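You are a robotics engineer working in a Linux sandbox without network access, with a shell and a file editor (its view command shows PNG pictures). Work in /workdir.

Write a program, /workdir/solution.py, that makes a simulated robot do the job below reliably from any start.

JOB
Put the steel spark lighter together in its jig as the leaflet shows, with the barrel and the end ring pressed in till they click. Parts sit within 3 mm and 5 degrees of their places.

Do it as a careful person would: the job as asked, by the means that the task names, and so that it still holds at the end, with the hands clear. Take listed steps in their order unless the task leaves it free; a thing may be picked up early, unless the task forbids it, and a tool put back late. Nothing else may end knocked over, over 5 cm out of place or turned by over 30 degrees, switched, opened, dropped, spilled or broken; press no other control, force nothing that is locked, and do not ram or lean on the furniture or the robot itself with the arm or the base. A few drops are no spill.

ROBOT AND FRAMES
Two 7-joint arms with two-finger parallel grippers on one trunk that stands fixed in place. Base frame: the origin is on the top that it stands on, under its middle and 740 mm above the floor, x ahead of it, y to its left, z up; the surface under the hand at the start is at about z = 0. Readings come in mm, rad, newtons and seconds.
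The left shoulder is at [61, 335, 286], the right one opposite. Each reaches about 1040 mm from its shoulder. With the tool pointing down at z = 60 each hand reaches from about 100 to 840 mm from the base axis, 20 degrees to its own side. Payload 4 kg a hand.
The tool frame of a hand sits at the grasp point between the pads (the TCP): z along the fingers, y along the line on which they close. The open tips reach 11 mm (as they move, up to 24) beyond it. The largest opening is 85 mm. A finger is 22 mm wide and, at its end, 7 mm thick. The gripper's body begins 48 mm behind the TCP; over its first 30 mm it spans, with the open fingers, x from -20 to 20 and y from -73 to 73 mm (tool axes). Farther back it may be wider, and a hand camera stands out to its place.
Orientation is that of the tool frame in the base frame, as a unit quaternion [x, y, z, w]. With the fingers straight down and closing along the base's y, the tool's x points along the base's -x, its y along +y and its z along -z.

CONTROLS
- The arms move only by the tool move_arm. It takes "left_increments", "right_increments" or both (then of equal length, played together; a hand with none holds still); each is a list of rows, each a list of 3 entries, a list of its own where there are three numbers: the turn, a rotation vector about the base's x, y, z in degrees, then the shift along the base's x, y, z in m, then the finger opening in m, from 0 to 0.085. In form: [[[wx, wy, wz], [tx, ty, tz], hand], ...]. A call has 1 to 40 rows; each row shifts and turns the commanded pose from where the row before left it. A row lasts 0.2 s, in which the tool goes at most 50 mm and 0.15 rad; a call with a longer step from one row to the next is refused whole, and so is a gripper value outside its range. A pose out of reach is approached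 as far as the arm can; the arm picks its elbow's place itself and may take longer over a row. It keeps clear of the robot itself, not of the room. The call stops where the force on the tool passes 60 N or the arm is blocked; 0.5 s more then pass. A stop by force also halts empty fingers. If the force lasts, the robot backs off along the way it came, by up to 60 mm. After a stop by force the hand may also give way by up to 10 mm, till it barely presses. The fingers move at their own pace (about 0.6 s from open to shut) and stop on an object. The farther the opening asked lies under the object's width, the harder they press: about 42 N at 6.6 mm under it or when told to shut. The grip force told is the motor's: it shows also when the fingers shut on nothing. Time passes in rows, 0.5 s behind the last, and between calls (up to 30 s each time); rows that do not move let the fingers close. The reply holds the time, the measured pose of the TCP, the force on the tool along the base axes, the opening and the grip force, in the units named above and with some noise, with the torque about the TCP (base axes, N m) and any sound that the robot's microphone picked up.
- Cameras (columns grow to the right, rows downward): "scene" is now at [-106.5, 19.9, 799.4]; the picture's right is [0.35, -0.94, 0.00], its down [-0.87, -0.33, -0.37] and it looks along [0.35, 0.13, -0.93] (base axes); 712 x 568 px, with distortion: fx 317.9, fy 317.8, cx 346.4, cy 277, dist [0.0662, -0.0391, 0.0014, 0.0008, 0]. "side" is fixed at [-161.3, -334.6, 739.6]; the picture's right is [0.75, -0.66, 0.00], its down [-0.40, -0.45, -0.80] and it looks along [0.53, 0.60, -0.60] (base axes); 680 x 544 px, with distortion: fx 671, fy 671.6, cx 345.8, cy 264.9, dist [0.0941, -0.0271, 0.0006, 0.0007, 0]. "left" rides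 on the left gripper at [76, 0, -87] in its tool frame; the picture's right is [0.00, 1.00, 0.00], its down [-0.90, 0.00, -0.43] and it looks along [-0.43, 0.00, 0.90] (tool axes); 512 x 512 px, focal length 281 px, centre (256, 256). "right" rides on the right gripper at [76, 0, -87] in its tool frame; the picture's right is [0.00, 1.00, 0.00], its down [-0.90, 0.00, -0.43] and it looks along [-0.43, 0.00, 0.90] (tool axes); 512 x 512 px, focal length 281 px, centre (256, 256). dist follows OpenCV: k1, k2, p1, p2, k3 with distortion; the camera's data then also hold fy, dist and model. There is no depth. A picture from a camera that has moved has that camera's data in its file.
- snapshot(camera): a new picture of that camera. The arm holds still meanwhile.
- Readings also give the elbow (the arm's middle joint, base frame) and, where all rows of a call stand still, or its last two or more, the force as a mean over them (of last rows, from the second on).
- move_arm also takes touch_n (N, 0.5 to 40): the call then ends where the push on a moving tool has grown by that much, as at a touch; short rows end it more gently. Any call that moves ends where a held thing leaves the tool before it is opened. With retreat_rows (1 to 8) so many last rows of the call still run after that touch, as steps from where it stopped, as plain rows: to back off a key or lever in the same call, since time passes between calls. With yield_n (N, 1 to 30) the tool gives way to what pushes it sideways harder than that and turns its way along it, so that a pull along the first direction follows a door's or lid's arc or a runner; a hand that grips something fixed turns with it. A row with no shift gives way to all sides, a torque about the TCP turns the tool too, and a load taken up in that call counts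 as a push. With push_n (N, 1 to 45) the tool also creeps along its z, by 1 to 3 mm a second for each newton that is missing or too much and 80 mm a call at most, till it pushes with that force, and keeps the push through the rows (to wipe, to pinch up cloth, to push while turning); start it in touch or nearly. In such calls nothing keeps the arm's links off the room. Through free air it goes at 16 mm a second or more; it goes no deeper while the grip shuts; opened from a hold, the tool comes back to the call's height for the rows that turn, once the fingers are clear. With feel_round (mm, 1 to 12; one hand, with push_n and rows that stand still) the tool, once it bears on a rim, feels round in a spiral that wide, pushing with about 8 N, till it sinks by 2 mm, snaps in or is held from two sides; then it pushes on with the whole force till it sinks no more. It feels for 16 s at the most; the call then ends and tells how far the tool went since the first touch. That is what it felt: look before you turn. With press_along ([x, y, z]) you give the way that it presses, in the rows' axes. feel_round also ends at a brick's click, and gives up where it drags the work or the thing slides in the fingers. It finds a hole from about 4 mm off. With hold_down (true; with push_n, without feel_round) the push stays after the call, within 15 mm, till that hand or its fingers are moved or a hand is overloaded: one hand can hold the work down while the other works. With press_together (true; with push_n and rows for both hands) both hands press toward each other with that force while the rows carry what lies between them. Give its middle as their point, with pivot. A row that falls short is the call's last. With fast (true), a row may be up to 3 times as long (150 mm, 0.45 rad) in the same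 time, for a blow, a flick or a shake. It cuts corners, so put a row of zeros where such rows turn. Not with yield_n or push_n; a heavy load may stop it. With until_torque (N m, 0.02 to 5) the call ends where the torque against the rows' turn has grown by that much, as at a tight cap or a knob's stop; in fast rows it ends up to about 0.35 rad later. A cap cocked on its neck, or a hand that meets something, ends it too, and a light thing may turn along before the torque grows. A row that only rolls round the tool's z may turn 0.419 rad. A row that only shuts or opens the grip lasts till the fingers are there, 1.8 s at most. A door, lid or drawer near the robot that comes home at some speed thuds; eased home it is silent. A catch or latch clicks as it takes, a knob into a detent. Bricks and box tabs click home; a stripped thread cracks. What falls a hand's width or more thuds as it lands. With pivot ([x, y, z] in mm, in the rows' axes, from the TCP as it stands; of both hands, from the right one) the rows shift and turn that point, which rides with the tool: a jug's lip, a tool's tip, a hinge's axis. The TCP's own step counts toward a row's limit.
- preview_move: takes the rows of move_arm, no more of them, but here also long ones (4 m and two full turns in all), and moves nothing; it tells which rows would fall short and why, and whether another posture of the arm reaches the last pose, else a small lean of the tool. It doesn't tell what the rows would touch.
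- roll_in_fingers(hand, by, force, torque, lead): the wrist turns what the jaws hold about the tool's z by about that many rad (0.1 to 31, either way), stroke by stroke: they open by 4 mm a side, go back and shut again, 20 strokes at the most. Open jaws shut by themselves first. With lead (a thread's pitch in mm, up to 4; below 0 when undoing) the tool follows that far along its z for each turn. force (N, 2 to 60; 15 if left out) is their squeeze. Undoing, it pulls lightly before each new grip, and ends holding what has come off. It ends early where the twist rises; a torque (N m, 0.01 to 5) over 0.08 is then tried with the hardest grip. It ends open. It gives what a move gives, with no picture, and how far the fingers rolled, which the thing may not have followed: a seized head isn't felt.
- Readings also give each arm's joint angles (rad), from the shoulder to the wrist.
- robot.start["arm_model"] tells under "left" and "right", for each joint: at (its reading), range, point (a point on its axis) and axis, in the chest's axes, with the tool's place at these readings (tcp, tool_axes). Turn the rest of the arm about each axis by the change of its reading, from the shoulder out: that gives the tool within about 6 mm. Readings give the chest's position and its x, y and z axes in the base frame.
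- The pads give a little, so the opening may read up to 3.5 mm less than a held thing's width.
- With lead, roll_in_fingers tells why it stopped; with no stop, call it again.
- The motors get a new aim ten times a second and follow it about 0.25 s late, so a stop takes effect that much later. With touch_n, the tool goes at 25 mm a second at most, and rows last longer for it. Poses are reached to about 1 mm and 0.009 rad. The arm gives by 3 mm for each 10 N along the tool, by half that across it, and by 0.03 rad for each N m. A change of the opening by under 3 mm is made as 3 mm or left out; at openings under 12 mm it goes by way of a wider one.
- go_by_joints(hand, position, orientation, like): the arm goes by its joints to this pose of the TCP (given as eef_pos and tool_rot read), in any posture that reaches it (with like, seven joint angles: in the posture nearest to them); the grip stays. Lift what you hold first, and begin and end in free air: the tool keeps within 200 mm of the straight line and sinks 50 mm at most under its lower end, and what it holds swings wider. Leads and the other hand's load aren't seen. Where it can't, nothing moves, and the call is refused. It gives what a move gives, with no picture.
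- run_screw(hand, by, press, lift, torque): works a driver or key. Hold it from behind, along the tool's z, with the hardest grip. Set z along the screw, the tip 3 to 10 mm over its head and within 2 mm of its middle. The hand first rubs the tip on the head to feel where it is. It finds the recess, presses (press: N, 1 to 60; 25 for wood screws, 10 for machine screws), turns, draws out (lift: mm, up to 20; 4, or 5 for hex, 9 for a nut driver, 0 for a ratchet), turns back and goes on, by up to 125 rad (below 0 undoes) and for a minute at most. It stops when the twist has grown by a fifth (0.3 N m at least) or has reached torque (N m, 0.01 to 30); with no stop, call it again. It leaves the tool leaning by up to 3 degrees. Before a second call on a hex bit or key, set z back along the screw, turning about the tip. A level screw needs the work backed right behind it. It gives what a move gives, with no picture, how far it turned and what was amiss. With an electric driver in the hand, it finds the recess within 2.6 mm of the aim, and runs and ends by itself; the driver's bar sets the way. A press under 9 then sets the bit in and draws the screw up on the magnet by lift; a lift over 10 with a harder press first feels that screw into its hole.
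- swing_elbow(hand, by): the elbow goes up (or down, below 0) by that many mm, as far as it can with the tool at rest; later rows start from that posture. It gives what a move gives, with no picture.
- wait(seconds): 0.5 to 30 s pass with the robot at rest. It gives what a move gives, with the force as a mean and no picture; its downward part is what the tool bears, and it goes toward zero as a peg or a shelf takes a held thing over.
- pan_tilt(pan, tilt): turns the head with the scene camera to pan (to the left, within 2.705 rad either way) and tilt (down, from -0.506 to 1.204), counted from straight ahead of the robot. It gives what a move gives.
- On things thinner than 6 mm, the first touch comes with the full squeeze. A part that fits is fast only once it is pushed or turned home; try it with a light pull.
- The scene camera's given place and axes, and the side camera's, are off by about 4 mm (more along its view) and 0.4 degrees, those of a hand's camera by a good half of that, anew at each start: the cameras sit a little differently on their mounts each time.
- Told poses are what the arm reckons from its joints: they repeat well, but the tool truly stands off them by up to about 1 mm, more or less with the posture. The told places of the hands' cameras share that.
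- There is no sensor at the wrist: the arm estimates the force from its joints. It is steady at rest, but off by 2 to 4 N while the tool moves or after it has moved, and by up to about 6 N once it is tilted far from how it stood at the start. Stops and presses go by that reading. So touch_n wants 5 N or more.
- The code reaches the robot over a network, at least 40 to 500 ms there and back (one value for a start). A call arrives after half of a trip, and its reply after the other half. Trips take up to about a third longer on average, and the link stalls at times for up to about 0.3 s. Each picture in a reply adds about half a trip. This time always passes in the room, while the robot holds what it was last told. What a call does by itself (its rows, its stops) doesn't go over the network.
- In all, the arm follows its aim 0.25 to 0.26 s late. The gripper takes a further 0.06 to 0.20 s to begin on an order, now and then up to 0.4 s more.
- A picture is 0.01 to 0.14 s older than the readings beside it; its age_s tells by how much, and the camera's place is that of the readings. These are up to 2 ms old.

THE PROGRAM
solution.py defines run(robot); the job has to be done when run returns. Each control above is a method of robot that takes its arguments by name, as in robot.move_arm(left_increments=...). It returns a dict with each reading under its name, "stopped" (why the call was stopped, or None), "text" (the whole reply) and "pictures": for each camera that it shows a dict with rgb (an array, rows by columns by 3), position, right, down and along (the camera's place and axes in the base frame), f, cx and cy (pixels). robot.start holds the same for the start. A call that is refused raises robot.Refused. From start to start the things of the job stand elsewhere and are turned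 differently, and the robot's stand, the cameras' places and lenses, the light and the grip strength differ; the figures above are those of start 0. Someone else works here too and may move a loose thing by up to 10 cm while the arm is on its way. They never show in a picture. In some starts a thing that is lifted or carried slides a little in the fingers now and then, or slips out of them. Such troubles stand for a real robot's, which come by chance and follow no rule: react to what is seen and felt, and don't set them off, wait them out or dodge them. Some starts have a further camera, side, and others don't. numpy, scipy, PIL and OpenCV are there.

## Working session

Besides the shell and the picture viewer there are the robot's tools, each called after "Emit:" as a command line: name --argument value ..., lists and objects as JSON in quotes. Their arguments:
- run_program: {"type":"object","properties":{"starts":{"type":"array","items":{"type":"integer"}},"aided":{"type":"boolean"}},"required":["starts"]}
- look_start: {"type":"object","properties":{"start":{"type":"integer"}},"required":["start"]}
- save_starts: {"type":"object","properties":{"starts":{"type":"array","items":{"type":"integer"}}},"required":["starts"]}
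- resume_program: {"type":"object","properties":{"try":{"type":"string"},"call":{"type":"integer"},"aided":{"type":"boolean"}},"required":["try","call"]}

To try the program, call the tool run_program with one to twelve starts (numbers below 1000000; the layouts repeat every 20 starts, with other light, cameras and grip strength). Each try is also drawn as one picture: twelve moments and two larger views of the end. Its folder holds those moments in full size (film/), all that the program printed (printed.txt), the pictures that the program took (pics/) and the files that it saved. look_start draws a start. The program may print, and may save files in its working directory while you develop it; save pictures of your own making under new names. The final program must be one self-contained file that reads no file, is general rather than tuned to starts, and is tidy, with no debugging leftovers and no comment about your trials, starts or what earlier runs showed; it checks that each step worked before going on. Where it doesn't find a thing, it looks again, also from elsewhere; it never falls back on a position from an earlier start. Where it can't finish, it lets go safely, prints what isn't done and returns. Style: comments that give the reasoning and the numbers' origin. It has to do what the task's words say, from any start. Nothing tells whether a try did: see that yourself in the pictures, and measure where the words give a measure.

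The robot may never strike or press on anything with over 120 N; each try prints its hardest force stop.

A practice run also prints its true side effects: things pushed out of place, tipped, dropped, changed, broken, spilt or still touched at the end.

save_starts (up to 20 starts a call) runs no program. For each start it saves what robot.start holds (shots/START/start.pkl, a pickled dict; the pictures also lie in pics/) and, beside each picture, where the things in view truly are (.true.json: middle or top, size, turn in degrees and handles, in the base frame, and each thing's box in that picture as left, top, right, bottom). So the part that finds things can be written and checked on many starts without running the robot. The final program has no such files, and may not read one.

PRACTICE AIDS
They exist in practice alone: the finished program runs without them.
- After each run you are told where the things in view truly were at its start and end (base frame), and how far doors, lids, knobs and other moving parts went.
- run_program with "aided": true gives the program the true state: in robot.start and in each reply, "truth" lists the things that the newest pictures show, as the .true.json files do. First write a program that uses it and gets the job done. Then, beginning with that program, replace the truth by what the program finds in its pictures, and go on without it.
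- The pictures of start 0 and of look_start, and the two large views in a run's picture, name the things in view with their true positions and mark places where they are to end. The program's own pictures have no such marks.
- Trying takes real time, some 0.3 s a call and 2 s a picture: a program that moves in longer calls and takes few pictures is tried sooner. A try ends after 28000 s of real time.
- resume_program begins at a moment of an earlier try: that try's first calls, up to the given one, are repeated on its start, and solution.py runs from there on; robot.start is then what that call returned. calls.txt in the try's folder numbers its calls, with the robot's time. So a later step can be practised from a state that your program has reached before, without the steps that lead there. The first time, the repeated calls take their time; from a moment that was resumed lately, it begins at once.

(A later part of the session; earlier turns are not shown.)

```bash
cd /workdir && cat src/60_job.py
```

```text
# --------------------------------------------------------------------------
# The job
# --------------------------------------------------------------------------

# The leaflet's steps in their order. Heights are those of the part's foot over
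# the foot of `base`, and follow from the parts' sizes:
#   seat     where it ends
#   mouth    where it would first meet what is already in the jig
#   gates    (thing, height) wherever it enters a close fit
#   let_go   where the fingers can open, and `lowest` where they open at the latest
Step = collections.namedtuple("Step", "base seat mouth gates let_go lowest")
STEPS = {
    "grip": Step("jig", 86, 92, [("jig", 92)], 87, 86),
    "barrel": Step("grip", -72, 24, [("grip", 5)], -67, -72),
    "electrode": Step("barrel", 4, 142, [("barrel", 142), ("barrel", 66)], 64, 56),
    "crystal": Step("barrel", 90, 142, [("barrel", 142)], 137, 131),
    "slug": Step("barrel", 108, 142, [("barrel", 142)], 138, 134),
    "plunger": Step("barrel", 122, 142, [("barrel", 142)], 127, 123),
    "ring": Step("barrel", 134, 177, [("plunger", 168), ("barrel", 142)], 137, 134),
}
# How far (degrees) each can lean in its seat.
PLAY = {"jig": 0.1, "grip": 0.4, "barrel": 0.3, "plunger": 1.5, "ring": 2}
# These vanish in the barrel. Seen from above, the bore's share of yellow tells which one lies
# on top: 0.07 for the electrode's brass core, 0.8 for the crystal, none for the slug.
HIDDEN = {"electrode": (0.015, 0.12), "crystal": (0.2, 1), "slug": (0, 0.015)}
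# These are pressed home with the fingertips: their gap (the ring's leaves the plunger free),
# how far the part stands proud if nothing pushes it, the force, and whether it clicks.
# A snap fit takes 45 N at the most; the plunger only drags in the bore, with about 9 N.
Press = collections.namedtuple("Press", "gap proud force clicks")
PRESSED = {"barrel": Press(0, 2, 45, True), "plunger": Press(0, 18, 25, False), "ring": Press(14, 2, 45, True)}
# Survey points over the board (x, and y to the hand's own side); each new try takes the next.
SURVEYS = [(85, 150), (30, 260), (100, 50)]
# A part that is where the fit has it shows 0.45 to 0.7 of its edges.
SUPPORTED = 0.3


class Job:
    def __init__(self, robot):
        self.robot, self.readings = robot, dict(robot.start, sounds=[])
        self.world = {name: SHAPES[name].at(np.eye(4)) for name in ("table", "robot")}
        self.arms = left, right = [Arm(robot, side, self.readings, self.world) for side in ("left", "right")]
        left.other, right.other = right, left
        self.placed = []         # the parts that are in the jig
        self.worker = left       # the arm that put the last one in
        self.taken = None        # the last part taken, as it lay
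        self.tried = []          # the grasps used in the present step

    # ---- Looking round

    def prepare(self):
        """Find the board, the leaflet and the jig, and learn how the hand cameras truly sit."""
        for arm in self.arms:
            # At the height of its home a hand is over the leaflet, the tallest thing on the table, and under the shelf.
            arm.rise(arm.home[2, 3] - arm.T[2, 3], 30)
        for arm in self.arms:
            arm.park()
        self.world["board"] = self.glimpse_board()
        for attempt in range(len(SURVEYS)):
            views = self.overview(attempt)
            if self.find_furniture(views) and all(map(self.calibrate, self.arms, views)):
                for arm, view in zip(self.arms, views):
                    view.T = view.told @ arm.mount
                self.find_furniture(views, calibrated=True)
                return
        raise Setback("the board, the leaflet and the jig weren't all found")

    def glimpse_board(self):
        board = find_board([View(self.robot.start["pictures"]["scene"])])
        for pan in (0, 0.4, -0.4):
            if board is None:
                self.robot.pan_tilt(pan=pan, tilt=1.15)
                board = find_board([View(self.robot.snapshot(camera="scene")["pictures"]["scene"])])
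        if board is None:
            raise Setback("the board wasn't found")
        return board

    def overview(self, attempt):
        """One picture from each hand, 430 mm up, which together show the board and all round it."""
        x, y = SURVEYS[attempt % len(SURVEYS)]
        views = []
        # A hand that holds a part goes first, so that it needn't make way and carry the part off the board.
        for arm in sorted(self.arms, key=lambda arm: arm.load is None):
            T = stance(self.world["board"].foot + (x, y * arm.sign, 0), 430, 0, 90)
            if arm.sign * (T - arm.other.T)[1, 3] < 280:
                arm.other.park()
            arm.opening = 0 if arm.load else 85
            arm.travel(T)
            views.append(arm.look())
        return views

    def find_furniture(self, views, calibrated=False):
        world = self.world
        board = find_board(views) or world["board"]
        leaflet = find_leaflet(views, board)
        if leaflet is None:
            return False
        flat = looseness((5, 5, 0.1), (0.01, 0.01, 1))
        camera = looseness(0.5, 0.1) if calibrated else looseness((2, 2, 3), 0.3)
        fit(views, [(board, flat), (leaflet, flat)], [([view], camera) for view in views], width=8)
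        world.update(board=board, leaflet=leaflet, wall=SHAPES["wall"].at(leaflet.T))
        world.update({name: SHAPES[name].at(board.T @ shift(place)) for name, place in RACKED.items()})
        return calibrated or self.find(views, "jig")

    def calibrate(self, arm, overview):
        """Fit the camera's mount to pictures of the jig from three sides, where its errors show differently."""
        arm.other.park()
        jig, views = self.upright("jig"), [overview]
        overview.T = overview.told @ arm.mount
        for side in (-1, 0, 1):
            arm.travel(stance(jig.foot + 50 * Z, 250, heading(jig.foot - arm.shoulder) + 110 * side, 68, aside=33 * side))
            views.append(arm.look())
        fit(views, [(jig, looseness((5, 5, 0.1), 0.05))], [(views, looseness((2, 2, 3), 0.3))], width=8)
        if min(Trace(view, jig, [], 2).support() for view in views) < SUPPORTED:
            return False
        arm.mount, self.world["jig"] = inv(overview.told) @ overview.T, jig
        return True

    def loose(self):
        held = [arm.load.name for arm in self.arms if arm.load]
        return [name for name in STEPS if name not in self.placed + held]

    def find(self, views, name, avoid=()):
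        """Bring the thing up to date: where it was, else anywhere. It is forgotten if it isn't seen."""
        old = self.world.pop(name, None)
        score, body = track(views, old, self.world) if old else (0, None)
        if score < (FOUND if name in RACKED else LIKELY):
            score, body = max((score, body), search(views, name, self.world, avoid=avoid), key=lambda found: found[0])
        if score <= FOUND and name == "plunger" and "slug" in self.placed:
            score, body = perched(views, name, self.world)
        if score > FOUND:
            self.world[name] = body
        return score > FOUND

    def survey(self, needed=(), avoid=()):
        """Find the jig and the loose parts; look from elsewhere while a needed one is missing.

        `avoid` lists places at which the needed parts are known not to be.
        """
        # Big things first: each one that is found explains its own patch of colour.
        names = ["jig"] + sorted(self.loose(), key=lambda name: -np.ptp(SHAPES[name].corners, axis=0).max())
        jig = self.world["jig"]
        for attempt in range(len(SURVEYS)):
            views = self.overview(attempt)
            names = [name for name in names if not self.find(views, name, avoid if name in needed else ())]
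            if not set(names) & {"jig", *needed}:
                break
        moved = (self.world.setdefault("jig", jig).foot - jig.foot) * (1, 1, 0)
        for name in set(self.placed) - set(HIDDEN):
            self.world[name].T = shift(moved) @ self.world[name].T

    def inspect(self, name):
        """Measure the part from near by. Returns the arm that looked, or None if the part isn't found."""
        mistaken = []
        for attempt in range(4):
            if attempt or name not in self.world:
                self.survey([name], mistaken)
            if name not in self.world:
                break
            old = self.world[name]
            arm, poses = close_views(self.arms, old)
            arm.other.park()
            arm.opening, views = 85, []
            for T in poses:
                arm.travel(T)
                views.append(arm.look())
            score, body = track(views, old, self.world)
            if score < (FOUND if name in RACKED else SURE):
                score, body = max((score, body), search(views, name, self.world, old.middle), key=lambda found: found[0])
            if score > FOUND:
                self.world[name] = either_way_up(views, body, self.world) if name == "ring" else body
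                if attempt or self.neighbours_stayed(views, body):
                    return arm
            else:
                # From afar a shadow can pass for a black part; it mustn't do so twice.
                mistaken.append(self.world.pop(name).middle)
        return None

    def neighbours_stayed(self, views, body):
        """Check those parts that are near enough to have been put in the fingers' way."""
        for name in set(self.loose()) & set(self.world) - {body.name}:
            old = self.world[name]
            screens = [b for b in self.world.values() if b.name not in (name, "board", "table")]
            clear = [view for view in views if view.sees(old.corners, screens + view.screens).all()]
            if clear and np.linalg.norm((old.middle - body.middle)[:2]) < 170:
                if track(clear, old, self.world)[0] < FOUND - 0.2:
                    return False
        return True

    # ---- Places in the jig

    def level(self, name):
        """The height from which the part's step is counted."""
        return self.world[STEPS[name].base].foot[2]

    def height(self, body):
        return body.foot[2] - self.level(body.name)

    def upright(self, name):
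        """The jig or a part in it, righted and at its proper height."""
        body = self.world[name]
        T = about(body.middle, swing(body.axis, Z)) @ body.T
        T[2, 3] = ground(self.world, body.foot, name) if name == "jig" else self.level(name) + STEPS[name].seat
        return body.at(T)

    def opening(self, thing):
        """Where the thing takes the next part: at its top, but the grip at the hole in its floor."""
        return self.world[thing].foot if thing == "grip" else self.world[thing].top

    def seat(self, name, height, spin=0):
        """The part's pose at that height over its place; the grip's wings lie along the board."""
        x, y, _ = self.opening(STEPS[name].base)
        return shift(x, y, self.level(name) + height) @ turn(Z, heading(self.world["board"].T[:3, 1]) + spin)

    def seats(self, name):
        return [self.seat(name, STEPS[name].let_go, spin) for spin in ((0, 180) if name == "grip" else ROUND)]

    def wing_error(self, grip):
        return wrap(heading(grip.T[:3, 0]) - heading(self.world["board"].T[:3, 1]), 180)

    # ---- Taking a part

    def next_grasps(self, arms, body):
        """(grasp or None, way to rest) for each way to go on with the part, the better ways first.

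        The first has no rest: its grasp both takes the part as it lies and puts it in.
        """
        step, spots = STEPS[body.name], free_spots(self.world, body.name)
        # As a last resort the hand cuts into its margins, so that it may just brush what lies round the part.
        for least in (0, -1.5):
            yield choose_grasp(arms, body, HANDLES[body.name], frames(body), lambda load: self.seats(body.name),
                               step.mouth + HOVER - step.let_go, self.tried, least), None
            for handles, poses, way in ways_to_move(body):
                yield choose_grasp(arms, body, handles, poses, lambda load: rests(load, spots, way), 40, self.tried, least), way

    def fetch(self, name):
        """Take the part with a grasp that can put it in; where there is none, first set it down better."""
        for _ in range(4):
            arm = self.inspect(name)
            if not arm:
                raise Setback(f"the {name} wasn't found")
            for grasp, way in self.next_grasps([arm, arm.other], self.world[name]):
                if grasp:
                    break
            else:
                raise Setback(f"no grasp reaches the {name}")
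            self.pick(grasp)
            if not way:
                return grasp.arm
            self.set_down(grasp.arm, [way])
        raise Setback(f"the {name} doesn't yet lie so that it can be put in")

    def pick(self, grasp):
        arm, body = grasp.arm, self.world[grasp.load.name]
        self.tried.append(grasp)
        arm.other.park()
        arm.opening = grasp.opening
        height = hover_height(body, grasp.T, grasp.opening)
        arm.travel(shift(0, 0, height) @ grasp.T)
        # One more look: the part may have been moved, and this arm has errors of its own.
        score, seen = track([arm.look()], body, self.world, looseness((2, 2, 0.3), (0.5, 0.5, 3)))
        if score < FOUND - 0.1 or np.linalg.norm(seen.middle - body.middle) > 5:
            raise Setback(f"the {body.name} is no longer where it was")
        goal = shift((seen.middle - body.middle) * (1, 1, 0)) @ grasp.T
        arm.slide(shift(0, 0, height - HOVER + 4) @ goal, 8)
        if not arm.slide(goal, 3, touch_n=7) and arm.T[2, 3] > goal[2, 3] + 2:
            raise Setback(f"the fingers met something over the {body.name}")
        arm.set_fingers(0)
        arm.handle = grasp.handle
        if not arm.holds():
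            raise Setback(f"the fingers didn't close on the {body.name}")
        # The pads have centred the part; along them it is where the hand happened to stop.
        arm.load = body.at(shift((inv(arm.T) @ goal)[:3, 3] * (1, 0, 1)) @ grasp.load.T)
        self.taken = self.world.pop(body.name)
        if not self.wedged(body):
            # The rack's holes are 45 mm deep.
            arm.rise(60 if body.name in RACKED else 20, 6)

    def wedged(self, body):
        """Whether it is the plunger with its foot in the barrel. It sticks there, so lifting it would lift the lighter."""
        return (body.name == "plunger" and self.height(body) < 145
                and np.linalg.norm((body.foot - self.opening("barrel"))[:2]) < 10)

    def best_rest(self, arm, ways):
        """The tool pose that sets the held part on the board where it is easiest to go on with it."""
        load, spots = arm.load, free_spots(self.world, arm.load.name)
        puts = itertools.chain(*(free_puts(arm, load, arm.width, rests(load, spots, way), 40) for way in ways))
        puts = [(cost, T, load.at(T @ load.T)) for cost, T in itertools.islice(puts, 45)]
< truncated lines 290-348 >
...  # The pads leave a part free to slide along them and to swing about their line.
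            held, pads = arm.held, pad_frame(arm.T, arm.held)
            prior = looseness(*(((3, 0.8, 3), (0.7, 2, 4)) if first else ((0.8, 0.6, 1.5), (0.2, 0.3, 1))), pads)
            sought.append((rehold(views, held, pads, list(self.world.values()), prior) if first else held, prior))
        bodies = [body for body, _ in known + sought]
        supports = fit(views, known + sought, cameras, fixed, width=4 if first or fresh else 3)
        if arm.load:
            arm.load = arm.load.at(inv(arm.T) @ bodies[-1].T)
        return {body.name: support for body, support in zip(bodies, supports)}

    def aligned(self, arm, thing, height):
        """The tool pose that holds the part upright at that height, in line with the thing's opening."""
        held = arm.held
        righted = swing(held.axis, Z)
        if held.name == "grip":
            righted = turn(Z, -self.wing_error(held.at(righted @ held.T))) @ righted
        return shift(*self.opening(thing)[:2], self.level(held.name) + height) @ righted @ shift(-held.foot) @ arm.T

    def carry_over(self, arm):
        """Bring the held part over the jig, and the other hand beside it."""
        name = arm.load.name
        step = STEPS[name]
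        lift = step.mouth + HOVER - step.let_go
        # The other hand watches most easily from 65 degrees to its own side of straight ahead.
        easy = turn(Z, 65 * arm.other.sign)[:3, 0]
        puts = cheapest((cost + blindness(arm.load, T, easy), T)
                        for cost, T in free_puts(arm, arm.load, arm.width, self.seats(name), lift))
        aim, ways = self.world[step.base].top, [[T, shift(0, 0, lift) @ T] for _, T in puts]
        poses = next((poses for poses in ways if next(side_views(arm.other, aim, poses), None) is not None), None)
        if not poses:
            raise Setback(f"the {name} can't be put in as it is held")
        arm.other.park()
        arm.travel(poses[-1])
        self.watch(arm, aim, poses)

    def insert(self, arm):
        """Lower the held part into its place, by sight and by touch."""
        name = arm.load.name
        step = STEPS[name]
        for _ in range(3):
            supports = self.sight(arm, first=True)
            if min(supports[name], supports[step.base]) < SUPPORTED:
                raise Setback(f"the {name} or the {step.base} doesn't show where it should")
            arm.slide(self.aligned(arm, step.gates[0][0], step.mouth + 8), 5, touch_n=6)
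            if all(any(self.pass_gate(arm, *gate) for _ in range(2)) for gate in step.gates):
                return
            arm.rise(step.mouth + HOVER - self.height(arm.held), 6)
        raise Setback(f"the {name} didn't go in")

    def pass_gate(self, arm, thing, gate):
        """Line the part up just over a close fit and lower it through. False if it doesn't get in."""
        name = arm.load.name
        step = STEPS[name]
        for _ in range(3):
            if abs(self.height(arm.held) - gate - 7) > 2.5:
                arm.slide(self.aligned(arm, thing, gate + 7), 4, touch_n=7)
            self.sight(arm)
            here = self.aligned(arm, thing, gate + 7)
            if np.linalg.norm((here - arm.T)[:2, 3]) < 1.5:
                break
            arm.slide(here, 2, touch_n=7)
        near = self.aligned(arm, thing, gate + 1.5)
        arm.slide(near, 2, touch_n=6)
        if self.height(arm.held) > gate + 3:
            return False
        arm.settle(near, apply(inv(near), self.opening(thing)), 0.45)
        if (thing, gate) != step.gates[-1]:
            arm.slide(self.aligned(arm, thing, gate - 7), 1.2, touch_n=6)
            return self.height(arm.held) < gate - 4
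        # As deep as the fingertips allow, so that the part has little way to fall.
        poses = [self.aligned(arm, thing, height) for height in np.arange(step.let_go, step.lowest - 0.1, -0.5)]
        free = np.cumprod(clearances(poses, hand_points(arm.width), self.world.values(), 1) >= 0)
        goal, through = poses[max(0, free.sum() - 1)], self.aligned(arm, thing, gate - 4)
        # Rows of 1.2 mm keep a touch under 10 N, less than makes a part slide in the fingers.
        legs = [(through, 1.2), (shift(0, 0, 6) @ goal, 3)] if through[2, 3] > goal[2, 3] + 10 else []
        all(arm.slide(T, mm, touch_n=18 if name == "plunger" else 6) for T, mm in legs + [(goal, 1.2)])
        if name == "plunger":
            # It drags in the bore. Once it is in it stays in, since drawing it back would lift the lighter.
            self.sight(arm, first=True)
            return self.height(arm.held) < gate - 2
        if self.height(arm.held) > step.let_go + 1.8:
            return False
        # A short part can tip over the rim without any force to speak of.
        return name not in HIDDEN or (self.sight(arm)[name] > SUPPORTED
                                      and np.linalg.norm((arm.held.top - self.opening(thing))[:2]) < 2.5)

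    def put_in(self, name):
        """One step of the leaflet, up to the check that the part is where it should be."""
        arm = self.worker = next((arm for arm in self.arms if arm.load), None) or self.fetch(name)
        self.readings["sounds"].clear()
        if self.wedged(arm.held):
            done = self.right_up(arm, name)
        else:
            self.carry_over(arm)
            done = (self.drop_in if name in HIDDEN else self.set_in)(arm, name)
        if not done:
            raise Setback(f"the {name} didn't end in its place")
        self.placed.append(name)

    def right_up(self, arm, name):
        """Turn a wedged part upright about its foot, and push it on. True if it is then seen to sit there."""
        height = self.height(arm.held)
        arm.slide(self.aligned(arm, "barrel", height), 2)
        arm.slide(self.aligned(arm, "barrel", min(height, STEPS[name].let_go)), 1.2, touch_n=18)
        self.world[name] = self.let_go(arm)
        self.watch(arm, self.opening("barrel"), [arm.T])
        return self.sits(arm, name, PRESSED[name].proud + 2.5)

    def set_in(self, arm, name):
        """Put in a part that stays in sight. True if it is seen to sit there."""
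        proud = PRESSED[name].proud if name in PRESSED else 0
        try:
            self.insert(arm)
            height = self.height(arm.held)
        except Slip:
            # What slips out over its hole may well fall into it.
            height = STEPS[name].seat + proud
        self.let_go(arm)
        self.world[name] = SHAPES[name].at(self.seat(name, height))
        return self.sits(arm, name, proud + 2.5)

    def drop_in(self, arm, name):
        """Let a part fall into the barrel. True if it is neither felt over the mouth nor seen elsewhere."""
        step = STEPS[name]
        for _ in range(3):
            with contextlib.suppress(Slip):
                self.insert(arm)
            # Pinch again just over the rim: a part that hangs there stops the fingers and is held anew.
            load, T = arm.load, self.aligned(arm, "barrel", step.let_go + 1)
            arm.load = None
            arm.set_fingers(arm.width + 12)
            arm.slide(T, 3, touch_n=6)
            arm.set_fingers(arm.width - 4)
            if arm.read("finger_gap") < arm.width - 2:
                arm.rise(HOVER + 10, 8)
                # A part that is nowhere round the jig is in the barrel, even if the light doesn't show it there.
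                return self.shows_in_barrel(arm, name) or not self.inspect(name)
            arm.set_fingers(0)
            arm.load = load
            arm.rise(step.mouth + HOVER - step.let_go, 6)
        return False

    def sits(self, arm, name, within):
        """Whether the pictures show the part upright and that near (mm) to its height.

        The plunger's lean is left out: the bore and the ring's hole keep it under 4 degrees.
        """
        support, body = self.sight(arm, fresh=name)[name], self.world[name]
        return (support > SUPPORTED and abs(self.height(body) - STEPS[name].seat) < within
                and (name == "plunger" or body.tilt < 4) and (name != "grip" or abs(self.wing_error(body)) < 2.5))

    def shows_in_barrel(self, arm, name):
        """Look straight down the bore, from as near as the fingertips allow."""
        arm.other.park()
        arm.opening, barrel = 85, self.world["barrel"]
        arm.travel(easiest(arm, [stance(barrel.top, 135, azimuth, 90) for azimuth in ROUND], 85, arm.obstacles()))
        view = arm.look()
        bore = view.cover([Body("bore", [rod(7, (-1, 0))], shift(barrel.top))])
        return HIDDEN[name][0] <= cv2.mean(view.colours["yellow"], bore)[0] <= HIDDEN[name][1]

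    # ---- Pressing a part home, and setting the wings right

    def stand_by(self, name, gap):
        """Have the working hand wait upright over the part, with the other one watching.

        Returns the tool pose with the fingertips on the part, and how far over that they are clear of the plunger.
        """
        arm = self.worker
        rise = self.world["plunger" if name == "ring" else name].top[2] - self.world[name].top[2] + 8
        obstacles = [b for b in arm.obstacles(name, arm.other.home) if b.name != "plunger"]
        touching = shift(self.world[name].top + fingertip(gap) * Z)
        T = easiest(arm, [touching @ turn(Z, spin) @ DOWN for spin in ROUND], gap, obstacles)
        waiting = shift(0, 0, rise + HOVER) @ T
        if np.linalg.norm(turn_vector(arm.T, T)) > 0.15 or np.linalg.norm((arm.T - waiting)[:3, 3]) > 40:
            arm.other.park()
            arm.opening = 36
            arm.travel(waiting)
            self.watch(arm, self.world[name].top, [T, waiting])
            if not self.sits(arm, name, PRESSED[name].proud + 2.5):
                raise Setback(f"the {name} doesn't show in its place")
        return frame(T[:3, :3], self.world[name].top + fingertip(gap) * Z), rise

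    def press_home(self, name):
        """Press the part down with the fingertips, and check its height and its click."""
        arm, (gap, _, force, clicks) = self.worker, PRESSED[name]
        T, rise = self.stand_by(name, gap)
        arm.opening = gap
        arm.slide(shift(0, 0, rise) @ T, 6, rest=2)
        arm.slide(shift(0, 0, 4) @ T, 3, touch_n=6)
        if arm.T[2, 3] < T[2, 3] + 6:
            arm.slide(shift(0, 0, -6) @ T, 1.2, touch_n=6)
            arm.play([], rest=12, push_n=force)
            if clicks and not self.heard_click():
                # The force may read 4 N high; 4 mm more add 7 N, which keeps under the arm's stop at 60 N.
                arm.rise(-4, 1)
            # The fingertips tell the part's height to half a millimetre.
            self.world[name].T = shift(0, 0, (arm.T - T)[2, 3]) @ self.world[name].T
        # After a push the aim lies up to 30 mm deep.
        arm.rise(30, 6)
        arm.opening = 36
        arm.slide(shift(0, 0, rise + HOVER) @ T, 8)
        if not self.sits(arm, name, 2.5) or clicks and not self.heard_click():
            raise Setback(f"the {name} isn't home after pressing")

    def heard_click(self):
        return any("snap" in sound or "click" in sound for sound in self.readings["sounds"])

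    def straighten(self, name):
        """The lighter turns freely in its jig. If the wings have come off their line, turn it back by its ring."""
        arm, (T, rise) = self.worker, self.stand_by("ring", 25)
        if self.sight(arm, fresh=name)[name] < SUPPORTED:
            raise Setback(f"the {name} doesn't show in its place")
        error = self.wing_error(self.world[name])
        if abs(error) > 2:
            hold = shift(0, 0, -9) @ T
            arm.slide(shift(0, 0, rise) @ T, 8)
            arm.slide(hold, 3, touch_n=7)
            arm.set_fingers(0)
            arm.slide(hold @ turn(Z, error), rest=2)
            arm.set_fingers(36)
            arm.rise(rise + HOVER + 9, 8)
            self.world[name].T = self.world[name].T @ turn(Z, -error)
            if not self.sits(arm, name, 2.5):
                raise Setback("the wings are still off their line")

    # ---- The whole job

    def get_clear(self):
        """Lift both hands out of the work, and let go of what is pinched but not held."""
        for arm in self.arms:
            if arm.load and not arm.holds():
                # Its old place is the first at which it will be sought.
                arm.load, self.world[self.taken.name] = None, self.taken
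            if arm.opening == 0 and not arm.load:
                arm.set_fingers(min(arm.gap + 12, 85))
        for arm in self.arms:
            # The longest part needs the hand at 300 mm to be clear of the jig; far out the arm can't get as high.
            lifts = [z for z in range(0, int(300 - arm.T[2, 3]), 10) if arm.strain(shift(0, 0, z) @ arm.T) < 1.1]
            arm.rise(max(lifts, default=0), 12)

    def unload(self):
        for arm in self.arms:
            if arm.load:
                self.set_down(arm, [way for _, _, way in ways_to_move(self.taken)])

    def persist(self, action, name):
        """Try a step up to eight times, each from a fresh survey. A hold that has failed twice is given up."""
        self.tried = []
        for attempt in range(8):
            try:
                if attempt:
                    self.get_clear()
                    self.survey()
                if attempt % 2 == 0:
                    self.unload()
                return action(name)
            except (Setback, self.robot.Refused) as setback:
                print(f"Setback with the {name}: {setback}.")
        raise Setback(f"the {name} couldn't be put in its place")

    def work(self):
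        self.prepare()
        self.survey(self.loose())
        for name in STEPS:
            self.persist(self.put_in, name)
            if name in PRESSED:
                self.persist(self.press_home, name)
        self.persist(self.straighten, "grip")
        # The plunger rests on the hidden parts, so its height vouches for them.
        amiss = [name for name in STEPS if name not in HIDDEN and not self.sits(self.worker, name, 3)]
        if amiss:
            raise Setback(f"the last pictures don't show the {' and the '.join(amiss)} in place")

    def finish(self):
        """Put down what is still held, and take the hands away."""
        for action in [self.get_clear, self.unload, self.get_clear] + [arm.park for arm in self.arms]:
            try:
                action()
            except (Setback, self.robot.Refused) as setback:
                print(f"While clearing away: {setback}.")


def run(robot):
    job = Job(robot)
    try:
        job.work()
        print("The lighter is put together, and the barrel and the ring have clicked.")
    except (Setback, robot.Refused) as setback:
        print(f"Not done: {setback}. Not in the jig: {', '.join(n for n in STEPS if n not in job.placed) or 'nothing'}.")
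    job.finish()
```

```bash
cd /workdir && sed -n 286,350p src/60_job.py; cat dev/kin.py; cat t50.py
```

```text
        """The tool pose that sets the held part on the board where it is easiest to go on with it."""
        load, spots = arm.load, free_spots(self.world, arm.load.name)
        puts = itertools.chain(*(free_puts(arm, load, arm.width, rests(load, spots, way), 40) for way in ways))
        puts = [(cost, T, load.at(T @ load.T)) for cost, T in itertools.islice(puts, 45)]
        if not puts:
            raise Setback(f"there is no place to set the {load.name} down")
        # A grasp that is only just in reach may be gone when the part lies a millimetre
        # off. So a pose in which it has lain before costs as much as the worst grasp.
        earlier = [grasp.load.at(grasp.T @ grasp.load.T) for grasp in self.tried]
        for grasps in zip(*(self.next_grasps(self.arms, body) for _, _, body in puts)):
            options = [(cost + grasp.cost + 15 * sum(b.distance(body.corners, 6).max() < 6 for b in earlier), T)
                       for (cost, T, body), (grasp, _) in zip(puts, grasps) if grasp]
            if options:
                return cheapest(options)[0][1]
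        return puts[0][1]

    def set_down(self, arm, ways):
        name, T = arm.load.name, self.best_rest(arm, ways)
        # A part has to get out of the hand even if the other arm is stuck.
        with contextlib.suppress(Setback):
            arm.other.park()
        arm.travel(shift(0, 0, 25) @ T)
        if arm.slide(shift(0, 0, 10) @ T, 3, touch_n=6):
            arm.slide(shift(0, 0, -1) @ T, 1.2, touch_n=5)
        self.world[name] = self.let_go(arm)

    def let_go(self, arm):
        """Open the fingers and lift them off the part, which is returned as it was let go."""
        body, arm.load = arm.held, None
        arm.set_fingers(min(arm.width + 12, 85))
        arm.rise(hover_height(body, arm.T, arm.opening) + 10, 8)
        return body

    # ---- Putting a part in

    def watch(self, arm, aim, poses):
        """Bring the other hand to where it sees this one at those poses from the side."""
        arm.other.opening = 85
        for T in itertools.islice(side_views(arm.other, aim, poses), 8):
            with contextlib.suppress(NoWay):
                return arm.other.travel(T)
        raise Setback("the other hand can't get a view of the jig")

    def sight(self, arm, fresh=None, first=False):
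        """Fit what is in the jig and in the hand to a picture from each hand. Returns their supports by name.

        A part and its hole show in the same pictures, so the cameras' and the arms'
        errors drop out of the offset between them. `fresh` names a part whose height
        is in question; `first` says that the held one may have shifted since it was seen.
        """
        views = [arm.look(), arm.other.look()]
        arm.check_hold()
        cameras = [(views[:1], looseness(0.7, 0.15)), (views[1:], looseness(1.5, 0.3))]
        known, sought = [], []
        for name in ["jig"] + [name for name in self.placed if name not in (*HIDDEN, fresh)]:
            self.world[name] = self.upright(name)
            known.append((self.world[name], looseness((1, 1, 0.1 if name == "jig" else 0.6), (PLAY[name], PLAY[name], 3))))
        if fresh:
            sought.append((self.world[fresh], looseness((0.8, 0.8, 3), (PLAY[fresh], PLAY[fresh], 3))))
        fixed = [body for body in self.world.values() if body.name not in ("jig", *self.placed, fresh)]
        fit(views, known, cameras, fixed + [body for body, _ in sought] + ([arm.held] if arm.load else []), width=6)
        if arm.load:
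            # The pads leave a part free to slide along them and to swing about their line.
            held, pads = arm.held, pad_frame(arm.T, arm.held)
            prior = looseness(*(((3, 0.8, 3), (0.7, 2, 4)) if first else ((0.8, 0.6, 1.5), (0.2, 0.3, 1))), pads)
"""The whole job on a kinematic stand-in, with moved and dropped parts: kin.py seed n"""
import sys,os; sys.path.insert(0,'/workdir')
from t29 import *
from t49 import put
import traceback
PM,PS=float(os.environ.get('PM',.3)),float(os.environ.get('PS',.06))
G={}
def noisy(b):
    rng=G['rng']; lying=4<b.tilt<176
    return b.at(S.nudge(np.r_[rng.normal(0,.6,3),np.radians(rng.normal(0,1,3)*((1,1,1) if lying else (.2,.2,1)))],b.middle)@b.T)
def setpose(a,T,roll):
    T=S.frame(S.Rotation.from_matrix(T[:3,:3]).as_matrix(),T[:3,3]); r=a.readings; e,w,_=a.posture(T)
    r[a.side+'_eef_pos']=T[:3,3].copy(); r[a.side+'_tool_rot']=S.Rotation.from_matrix(T[:3,:3]).as_quat()
    r[a.side+'_elbow']=S.apply(S.about(a.shoulder,S.turn(w-a.shoulder,G['rng'].uniform(-11,11))),e)
    r[a.side+'_joint angles']=[0,.1,0,0,0,0,a.sign*np.radians(roll)]; a.aim=T
def fall(J,name,at):
    class F: pass
    f=F(); f.world={k:v for k,v in J.world.items() if k not in G['truth']}; f.world.update({k:v for k,v in G['truth'].items() if k not in J.placed})
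    for _ in range(50):
        f.world[name]=S.SHAPES[name].at(S.shift(at[0],at[1],0)); r=dropped(f,name,G['rng'])
        if r and r[0].middle[0]>125 and S.apply(S.inv(J.world['leaflet'].T),r[0].middle)[0]<0: return r[0]
        at=at+(J.world['board'].foot-at)*.15
def play(a,poses,rest=0,**o):
    J,rng=G['J'],G['rng']; poses=[a.aim]+list(poses); slip=a.load is not None and G.get('travel') and G['slips']<3 and rng.random()<PS
    if slip: poses=poses[:rng.integers(1,len(poses)+1)]
    roll=a.sign*np.degrees(a.read('joint angles')[6])
    for T in poses: roll+=S.wrap(a.posture(T)[2]-roll)
    if abs(roll)>178: G['log'].append('ROLL%.0f'%roll)
    setpose(a,poses[-1],roll); G['calls']+=1
    if a.opening: a.readings[a.side+'_finger_gap']=a.opening
    elif G.get('closing') or a.load: a.readings[a.side+'_finger_gap']=G.get('closing') or a.width
    else: a.readings[a.side+'_finger_gap']=0
    if slip:
        G['slips']+=1; b=G['truth'][a.load.name]=fall(J,a.load.name,a.held.middle); a.readings[a.side+'_finger_gap']=0
        G['log'].append('slip %s@%s/%.0f'%(b.name,b.middle.round(0),b.tilt))
    a.readings['stopped']=None; a.check_hold(); return True
S.Arm.play=play; S.Arm.look=lambda a:None
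def wrap(cls,name,before=None,after=None):
    f=getattr(cls,name)
    def g(s,*a,**k):
        if before: before(s,*a)
        try: return f(s,*a,**k)
        finally:
            if after: after(s,*a)
    setattr(cls,name,g)
wrap(S.Arm,'follow',lambda *a:G.update(travel=1),lambda *a:G.update(travel=0))
wrap(S.Job,'pick',lambda j,g:G.update(closing=g.handle.width),lambda *a:G.update(closing=0))
def landed(j,arm,ways):
    for n in G['truth']:
        if n==j.taken.name and not arm.load and n in j.world:
            o=j.world[n].at(j.world[n].T.copy())
            if n=='grip' and 80<o.tilt<100:
                s=np.degrees(np.arcsin(o.T[2,0])); o.T=o.T@S.turn(S.Z,(11*np.sign(s or 1)-s)*np.sign(o.T[2,1]))
            if n=='ring' and 80<o.tilt<110: o.T=S.about(o.middle,S.swing(o.axis,o.axis*(1,1,0)))@o.T
            o.T[2,3]+=11-o.corners[:,2].min(); G['truth'][n]=o; G['log'].append('down')
wrap(S.Job,'set_down',None,landed)
def track(views,body,world,prior=None):
    J,rng,n=G['J'],G['rng'],body.name; t=G['truth'][n]
    if prior is not None and n not in S.RACKED and t.tilt<4 and G['moves']<3 and rng.random()<PM:
        others=[b for k,b in {**world,**G['truth']}.items() if k not in(n,'table') and (k not in J.placed or k in world)]
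        for _ in range(60):
            d=S.apply(S.turn(S.Z,rng.uniform(0,360)),(rng.uniform(40,100),0,0)); o=t.at(S.shift(d)@t.T); o.T[2,3]=S.ground(world,o.foot)
            if o.foot[2]<12 and o.foot[0]>135 and S.apply(S.inv(world['leaflet'].T),o.middle)[0]<0 and all(b.distance(o.skin(3),9).min()>(-.1 if b.name=='board' else 8) for b in others):
                t=G['truth'][n]=o; G['moves']+=1; G['log'].append('move %s@%s'%(n,o.middle.round(0))); break
    return 1.6,noisy(t)
S.track=track; S.either_way_up=lambda v,b,w:b
def find(j,views,name,avoid=()):
    if name!='jig': j.world[name]=noisy(G['truth'][name])
    return True
S.Job.find=find; S.Job.neighbours_stayed=lambda *a:True; S.Job.heard_click=lambda j:True
S.Job.sight=lambda j,arm,fresh=None,first=False:(arm.check_hold(),{n:1 for n in ['jig',*S.STEPS]})[1]
def sits(j,arm,name,within): j.world[name]=S.SHAPES[name].at(j.seat(name,S.STEPS[name].seat)); return True
S.Job.sits=sits
def shows(j,arm,name):
    arm.other.park(); arm.opening,barrel=85,j.world['barrel']
    arm.travel(S.easiest(arm,[S.stance(barrel.top,135,az,90) for az in S.ROUND],85,arm.obstacles())); return True
S.Job.shows_in_barrel=shows; S.Job.prepare=lambda j:None
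S.print=lambda t:G['log'].append(t.replace('Setback with the ','!').replace('is no longer where it was','moved').replace('slipped out of the fingers','slipped'))
def one(seed):
    rng=np.random.default_rng(seed); J=setup(seed%20); t=time.time()
    J.robot.Refused=type('R',(Exception,),{}); J.robot.swing_elbow=lambda **k:{'text':'','stopped':None}
    G.clear(); G.update(J=J,rng=rng,log=[],slips=0,moves=0,calls=0,truth={n:J.world[n].at(J.world[n].T.copy()) for n in S.STEPS})
    for a in J.arms: setpose(a,a.home,a.posture(a.home)[2]); a.readings[a.side+'_finger_gap']=85
    try: J.work(); res='ok'
    except S.Setback as e: res='FAIL'; pickle.dump(({n:b.T for n,b in J.world.items()},{k:v for k,v in J.readings.items() if k!='pictures'},J.placed,[(a.load and (a.load.name,a.load.T),a.handle and tuple(a.handle)) for a in J.arms]),open(f'/tmp/kin{seed}.pkl','wb'))
    except Exception: res='CRASH '+traceback.format_exc()
    J.finish(); L=G['log']
    L=[x for i,x in enumerate(L) if not x.endswith(('moved.','slipped.'))]
    L=[f'{k} x{len(list(g))}' for k,g in itertools.groupby(L)]
    print(seed,res,f't{time.time()-t:.0f} c{G["calls"]}','; '.join(L).replace(' x1',''),flush=True)
if __name__=='__main__':
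    for s in (map(int,os.environ['SEEDS'].split()) if 'SEEDS' in os.environ else range(int(sys.argv[1]),int(sys.argv[1])+int(sys.argv[2]))): one(s)
from t49 import *
J=setup(6); L,Rr=J.arms; J.readings.update(pickle.load(open('runs/055_start306/state.pkl','rb'))); L.aim=L.T; Rr.aim=Rr.T
print('model elbow',Rr.posture(Rr.T)[0],'real',Rr.read('elbow'))
for gap in (30,85):
  for z in (-220,-150,-100,-50,0,20,45):
    P=S.shift(0,0,z)@L.T; d=[(round(float(L.room([P],gap,[o])),1),o.name) for o in L.obstacles()]; print(gap,z,sorted(d)[:2])
try: L.route(L.home); print('way')
except S.NoWay: print('NOWAY')
```

```bash
cd /workdir && cat src/50_grasp.py
```

```text
# --------------------------------------------------------------------------
# Choosing viewpoints, grasps and places to put a part
# --------------------------------------------------------------------------

# Where the pads may bear: the ends of the line of contact (across, up), the width there, how much
# of the line they should cover, the ways in which they may close, how far apart (across)
# the two pads' lines lie, and how much less than the width the gap may read.
Handle = collections.namedtuple("Handle", "start end width cover spins apart give", defaults=[0, 3.5])
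ROUND = range(0, 360, 15)
HANDLES = {
    # The grip is taken by its hub, between the wings, or else by the wing tips. On its side it rests on
    # one of them, so that level pads meet the wings 10 degrees aslant.
    "grip": [Handle((0, 23.7), (0, 0), 24, 11.5, (0, 180, 15, 195, -15, 165)),
             Handle((-5, 15), (5, 15), 64, 8, (90, 270)),
             Handle((-5, 15), (5, 15), 64, 8, (80, 100, 260, 280), apart=11)],
    "barrel": [Handle((0, 142), (0, 80), 19, 16.5, ROUND)],
    "electrode": [Handle((0, 86), (0, 76), 14, 5.5, ROUND)],
    "crystal": [Handle((0, 18), (0, 0), 14, 8.5, ROUND)],
    "slug": [Handle((0, 14), (0, 0), 14, 6.5, ROUND)],
    "plunger": [Handle((0, 50), (0, 15), 11, 12.5, ROUND)],
    "ring": [Handle((0, 12), (0, 0), 25, 8.5, ROUND)],
}
# The tool's angles to the part's axis that are tried.
PITCHES = [sign * p for p in (10, 20, 35, 45, 55, 65, 80, 90, 95, 100, 110, 135, 150) for sign in (1, -1)] + [0]
# Farther from upright than this, the hand's body comes too near the table; over the jig it may lie level.
MOST_LEAN, LEVEL = 56, 95
# The fingers come down this much wider than the part; the narrower way is for tight spots.
SLACKS = (16, 9)
# A part waits this far above its hole, or the fingertips above a part, while pictures are taken.
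HOVER = 20

Grasp = collections.namedtuple("Grasp", "cost arm T load handle opening")


def in_sight(eye, point, bodies, spare):
    """Whether the line of sight passes all the bodies with that much to spare."""
    line = spaced(point + unit(eye - point) * 2 * spare, eye, 3)
    return all(b.distance(line, spare).min() >= spare for b in bodies)


def easiest(arm, poses, gap, obstacles):
    """Of these poses, the free one that takes the least effort and the least turning."""
    for _, T in cheapest((arm.effort(T) + np.linalg.norm(turn_vector(arm.T, T)), T) for T in poses):
        if arm.room([T], gap, obstacles) >= 0:
            return T
    raise Setback(f"the {arm.side} hand can't get over the jig")


def close_views(arms, body):
    """An arm and two poses, 90 mm apart for depth, from which it sees the part from near by."""
    aim = body.middle if body.tilt > 10 else body.top - min(20, body.high[2] / 2) * Z
    options = []
    for arm, azimuth, distance, pitch in itertools.product(arms, range(0, 360, 20), (190, 240, 300), (0, 20, -20)):
        poses = [stance(aim, distance, azimuth, 62 - pitch / 2, pitch, aside) for aside in (-45, 45)]
        options.append((arm.effort(*poses) + distance / 80 + abs(pitch) / 40, arm, poses))
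    for _, arm, poses in cheapest(options):
        screens = [b for b in arm.world.values() if b.name not in (body.name, "table", "board")]
        if (all(in_sight(apply(T, LENS), aim, screens, 6) for T in poses)
                and arm.room(poses, 85, arm.obstacles(other_at=arm.other.home)) >= ROUTE_ROOM - 1):
            return arm, poses
    raise Setback(f"no hand can get a close look at the {body.name}")


def blindness(load, T, direction):
    """The cost of watching a hand at the pose T from that direction.

    Seen along the line on which the pads close, a finger hides a short part;
    but only from there does it show how a long one has swung between them.
    """
    along = abs(direction @ T[:3, 1])
    return 15 * max(0, 0.8 - along) ** 2 if is_long(load) else along ** 2


def side_views(watcher, aim, worker_poses):
    """Poses, the best first, from which the idle hand sees the other one's work from the side."""
    worker = watcher.other
    hands = [hand_shape(worker.gap).at(T) for T in worker_poses]
    obstacles = watcher.obstacles(other_at=worker_poses[-1]) + hands
    # A long part is lined up while the hand is still high, at the last of the poses.
    screens = hands[-1:] if is_long(worker.load) else hands
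    screens = screens + [b for b in watcher.world.values() if np.linalg.norm((b.middle - aim)[:2]) > 15]
    options = []
    for azimuth, distance, (elevation, pitch) in itertools.product(
            range(0, 360, 15), (210, 250, 290), ((15, 45), (20, 35), (25, 25), (35, 15))):
        T = stance(aim, distance, azimuth, elevation, pitch)
        blind = blindness(worker.load, worker_poses[0], unit(apply(T, LENS) - aim))
        options.append((watcher.effort(T) + distance / 80 + elevation / 30 + blind, T))
    for _, T in cheapest(options):
        if in_sight(apply(T, LENS), aim, screens, 2) and watcher.room([T], 85, obstacles) >= ROUTE_ROOM - 1:
            yield T


@functools.lru_cache(None)
def placements(handle, pitch):
    """(cost, part's pose in the tool frame) for the ways to lay the handle between the pads."""
    start, end = (np.array([x, 0, z]) for x, z in (handle.start, handle.end))
    lines = spaced(start, end, 0.5) + np.array([[X], [-X]]) * handle.apart / 2
    tip, result = fingertip(handle.width), []
    for x in np.arange(-15, 16, 3):
        most = 3
        for depth in np.arange(-7.5, 21):
            held = shift(x, 0, tip - depth) @ inv(DOWN @ turn(Y, pitch)) @ shift(-start)
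            across, _, along = apply(held, lines).T
            # The last few millimetres of a pad, at its end or its sides, hold less and less.
            hold = ramp(tip - along, 0, 4) * ramp(np.abs(across), 11, 8.5)
            contact = min(hold.sum(0).min() / 2, handle.cover)
            # Going deeper is worth it only while the pads get more of the part.
            if contact > most + 0.2:
                most = contact
                result.append((3 * (1 - contact / handle.cover) + abs(np.average(across, weights=hold)) / 10, held))
    return cheapest(result)


def free_spots(world, name):
    """The five places on the board that suit best for setting the part down."""
    board, size = world["board"], np.linalg.norm(SHAPES[name].high - SHAPES[name].low) / 2
    spots = apply(board.T, list(itertools.product((-70, -35, 0, 35), range(-200, 201, 50), [11])))
    things = [b for b in world.values() if b.name not in (name, "table", "board")] + [Body("board", board.solids[1:], board.T)]
    room = np.min([b.distance(spots + 5 * Z, size + 45) for b in things], 0)
    # Both arms work at ease round (330, 0).
    order = np.argsort(np.linalg.norm((spots - (330, 0, 0)) * (1, 0.4, 0), axis=1) / 8 - room)
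    return [spots[i] for i in order[:5] if room[i] > size + 5]


def lying(load):
    """The attitudes in which the held part lies with the pads at its sides."""
    # A ring that is upside down can't be turned a full quarter; it tips over the last 10 degrees by itself.
    tilt = 100 if load.name == "ring" else 90
    return [turn(load.T[1, :3] * (1, 1, 0), sign * tilt) for sign in (1, -1)]


def standing(load):
    return [np.eye(4)]


def rests(load, spots, way):
    """Poses of the held part on those spots, in the attitudes `way(load)`."""
    for spot, T, spin in itertools.product(spots, way(load), range(0, 360, 30)):
        body = load.at(turn(Z, spin) @ T)
        yield shift(spot - (*body.middle[:2], body.corners[:, 2].min())) @ body.T


def ways_to_move(body):
    """(handles, their frames, way to rest) for setting the part down elsewhere, the better ways first."""
    # The grip comes to lie flat only when it is held by its wings. The long parts would topple if they stood.
    yield HANDLES[body.name][-2:], frames(body), lying
    if body.name not in RACKED:
        yield HANDLES[body.name], frames(body), standing
    # A part that has rolled against an edge leaves no room for a finger behind it. It is pinched from
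    # wherever there is room, by its ends or corner to corner, and may then turn to a narrower hold.
    level = shift(body.middle) @ turn(Z, heading(body.axis))
    skin, pinches = apply(inv(level), body.skin(2)), []
    for spin in range(0, 180, 15):
        x, y, _ = apply(turn(Z, -spin), skin).T
        width = int(np.ceil(2 * np.abs(y[np.abs(x) < 11]).max()))
        if width < 80:
            pinches.append(Handle((-6, 0), (6, 0), width, 10, (spin, spin + 180), give=6.5))
    yield pinches, [level], lambda load: [body.T]


def frames(body):
    """The part's pose, and the pose end for end if that makes no difference."""
    return [body.T, body.T @ about((0, 0, body.high[2] / 2), turn(X, 180))][:1 + (body.name in REVERSIBLE)]


def put_poses(arm, load, seats, lift):
    """(cost, tool pose) for the seats that the arm reaches, also from `lift` mm above, the best first."""
    poses = [seat @ inv(load.T) for seat in seats]
    return cheapest((arm.effort(T, shift(0, 0, lift) @ T) + angle(T[:3, 2], -Z) / 45, T)
                    for T in poses if angle(T[:3, 2], -Z) < (LEVEL if T[2, 3] > 90 else MOST_LEAN))


def free_puts(arm, load, width, seats, lift):
    """Those of them at which the arm is clear of all else; the fingertips' last 5 mm are checked apart."""
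    obstacles = arm.obstacles(load.name, arm.other.home)
    for cost, T in put_poses(arm, load, seats, lift):
        if arm.room([shift(0, 0, z) @ T for z in (5, lift)], min(width + SLACKS[0], 85), obstacles) >= 0:
            yield cost, T


def hover_height(body, T, opening):
    """How far above T the fingertips are well over the part."""
    return HOVER + max(0, body.corners[:, 2].max() - apply(T, finger_points(opening))[:, 2].min())


def choose_grasp(arms, body, handles, poses, seats, lift, tried, least):
    """The cheapest grasp with which an arm can both take the part and put it on one of `seats(load)`.

    The handles are given in the frames `poses`. The first of the arms is preferred,
    and so is a grasp unlike those `tried` before. At the part, the hand has to have
    `least` mm left over the margins. None if there is no such grasp.
    """
    options = []
    for P, handle, pitch in itertools.product(poses, handles, PITCHES):
        # A round part's x is counted from its steepest way up, so that the pads can close level.
        zero = heading(P[2, :3]) if handle.spins is ROUND and body.tilt > 4 else 0
        for spin in handle.spins:
            T = P @ turn(Z, zero + spin) @ inv(placements(handle, pitch)[0][1])
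            lean, skew = angle(T[:3, 2], -Z), abs(angle(T[:3, 1], Z) - 90)
            if lean < MOST_LEAN and skew < 22:
                aslant = 0 if handle.spins is ROUND else abs(np.sin(np.radians(2 * spin)))
                cost = (lean + abs(pitch) + 2 * skew) / 30 + aslant + handle.width / 40
                for i, arm in enumerate(arms):
                    repeats = sum(g.arm is arm and np.linalg.norm(turn_vector(g.T, T)) < 0.6 for g in tried)
                    total = cost + arm.effort(T, shift(0, 0, 40) @ T) + 0.3 * i + 0.4 * repeats
                    options.append((total, arm, P @ turn(Z, zero + spin), handle, pitch))
    best, puts = Grasp(np.inf, *[None] * 5), {}
    for cost, arm, P, handle, pitch in cheapest(options):
        if cost >= best.cost:
            break
        obstacles = arm.obstacles(body.name, arm.other.home)
        spun = inv(P) @ body.T if handle.spins is not ROUND else np.eye(4)
        key = (arm.side, handle, pitch, round(heading(spun[:3, 0])))
        if key not in puts:
            puts[key] = deliverable(arm, body, handle, pitch, spun, seats, lift)
        if not puts[key]:
            continue
        tools = [P @ inv(held) for _, held in puts[key]]
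        shut = clearances(tools, finger_points(handle.width), obstacles, 3)
        for slack in SLACKS if shut.max() >= least else ():
            opening = min(handle.width + slack, 85)
            spare = np.minimum(shut, clearances(tools, hand_points(opening), obstacles, 3))
            for total, T, held in cheapest((cost + extra + (3 - s) / 5 - min(s, 0) + (SLACKS[0] - slack) / 15, T, held)
                                           for (extra, held), T, s in zip(puts[key], tools, spare) if s >= least):
                if total >= best.cost:
                    break
                way = [shift(0, 0, z) @ T for z in np.linspace(0, hover_height(body, T, opening), 5)]
                if arm.room(way, opening, obstacles + [body]) >= least:
                    best = Grasp(total, arm, T, body.at(held @ spun), handle, opening)
    return best if best.arm else None


def deliverable(arm, body, handle, pitch, spun, seats, lift):
    """Those placements, with their cost, that let the arm bring the part to one of the seats."""
    options = placements(handle, pitch)
    load = body.at(options[0][1] @ spun)
    reachable = put_poses(arm, load, seats(load), lift)
    if not reachable:
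        return []
    # How near the fingertips come to the seat is the same from all sides.
    seat = reachable[0][1] @ options[0][1]
    near = [b for b in arm.world.values() if b.name in ("table", "board", "jig", *HANDLES) and b.name != body.name
            and (b.name in MARGINS or np.linalg.norm((b.foot - seat[:3, 3])[:2]) < 10)]
    spare = clearances([seat @ inv(held) for _, held in options], finger_points(handle.width), near, 1)
    options = [o for o, s in zip(options, spare) if s >= 0.2]
    if not options:
        return []
    load = body.at(options[0][1] @ spun)
    for cost, _ in free_puts(arm, load, handle.width, seats(load), lift):
        return [(extra + cost, held) for extra, held in options]
    return []
```

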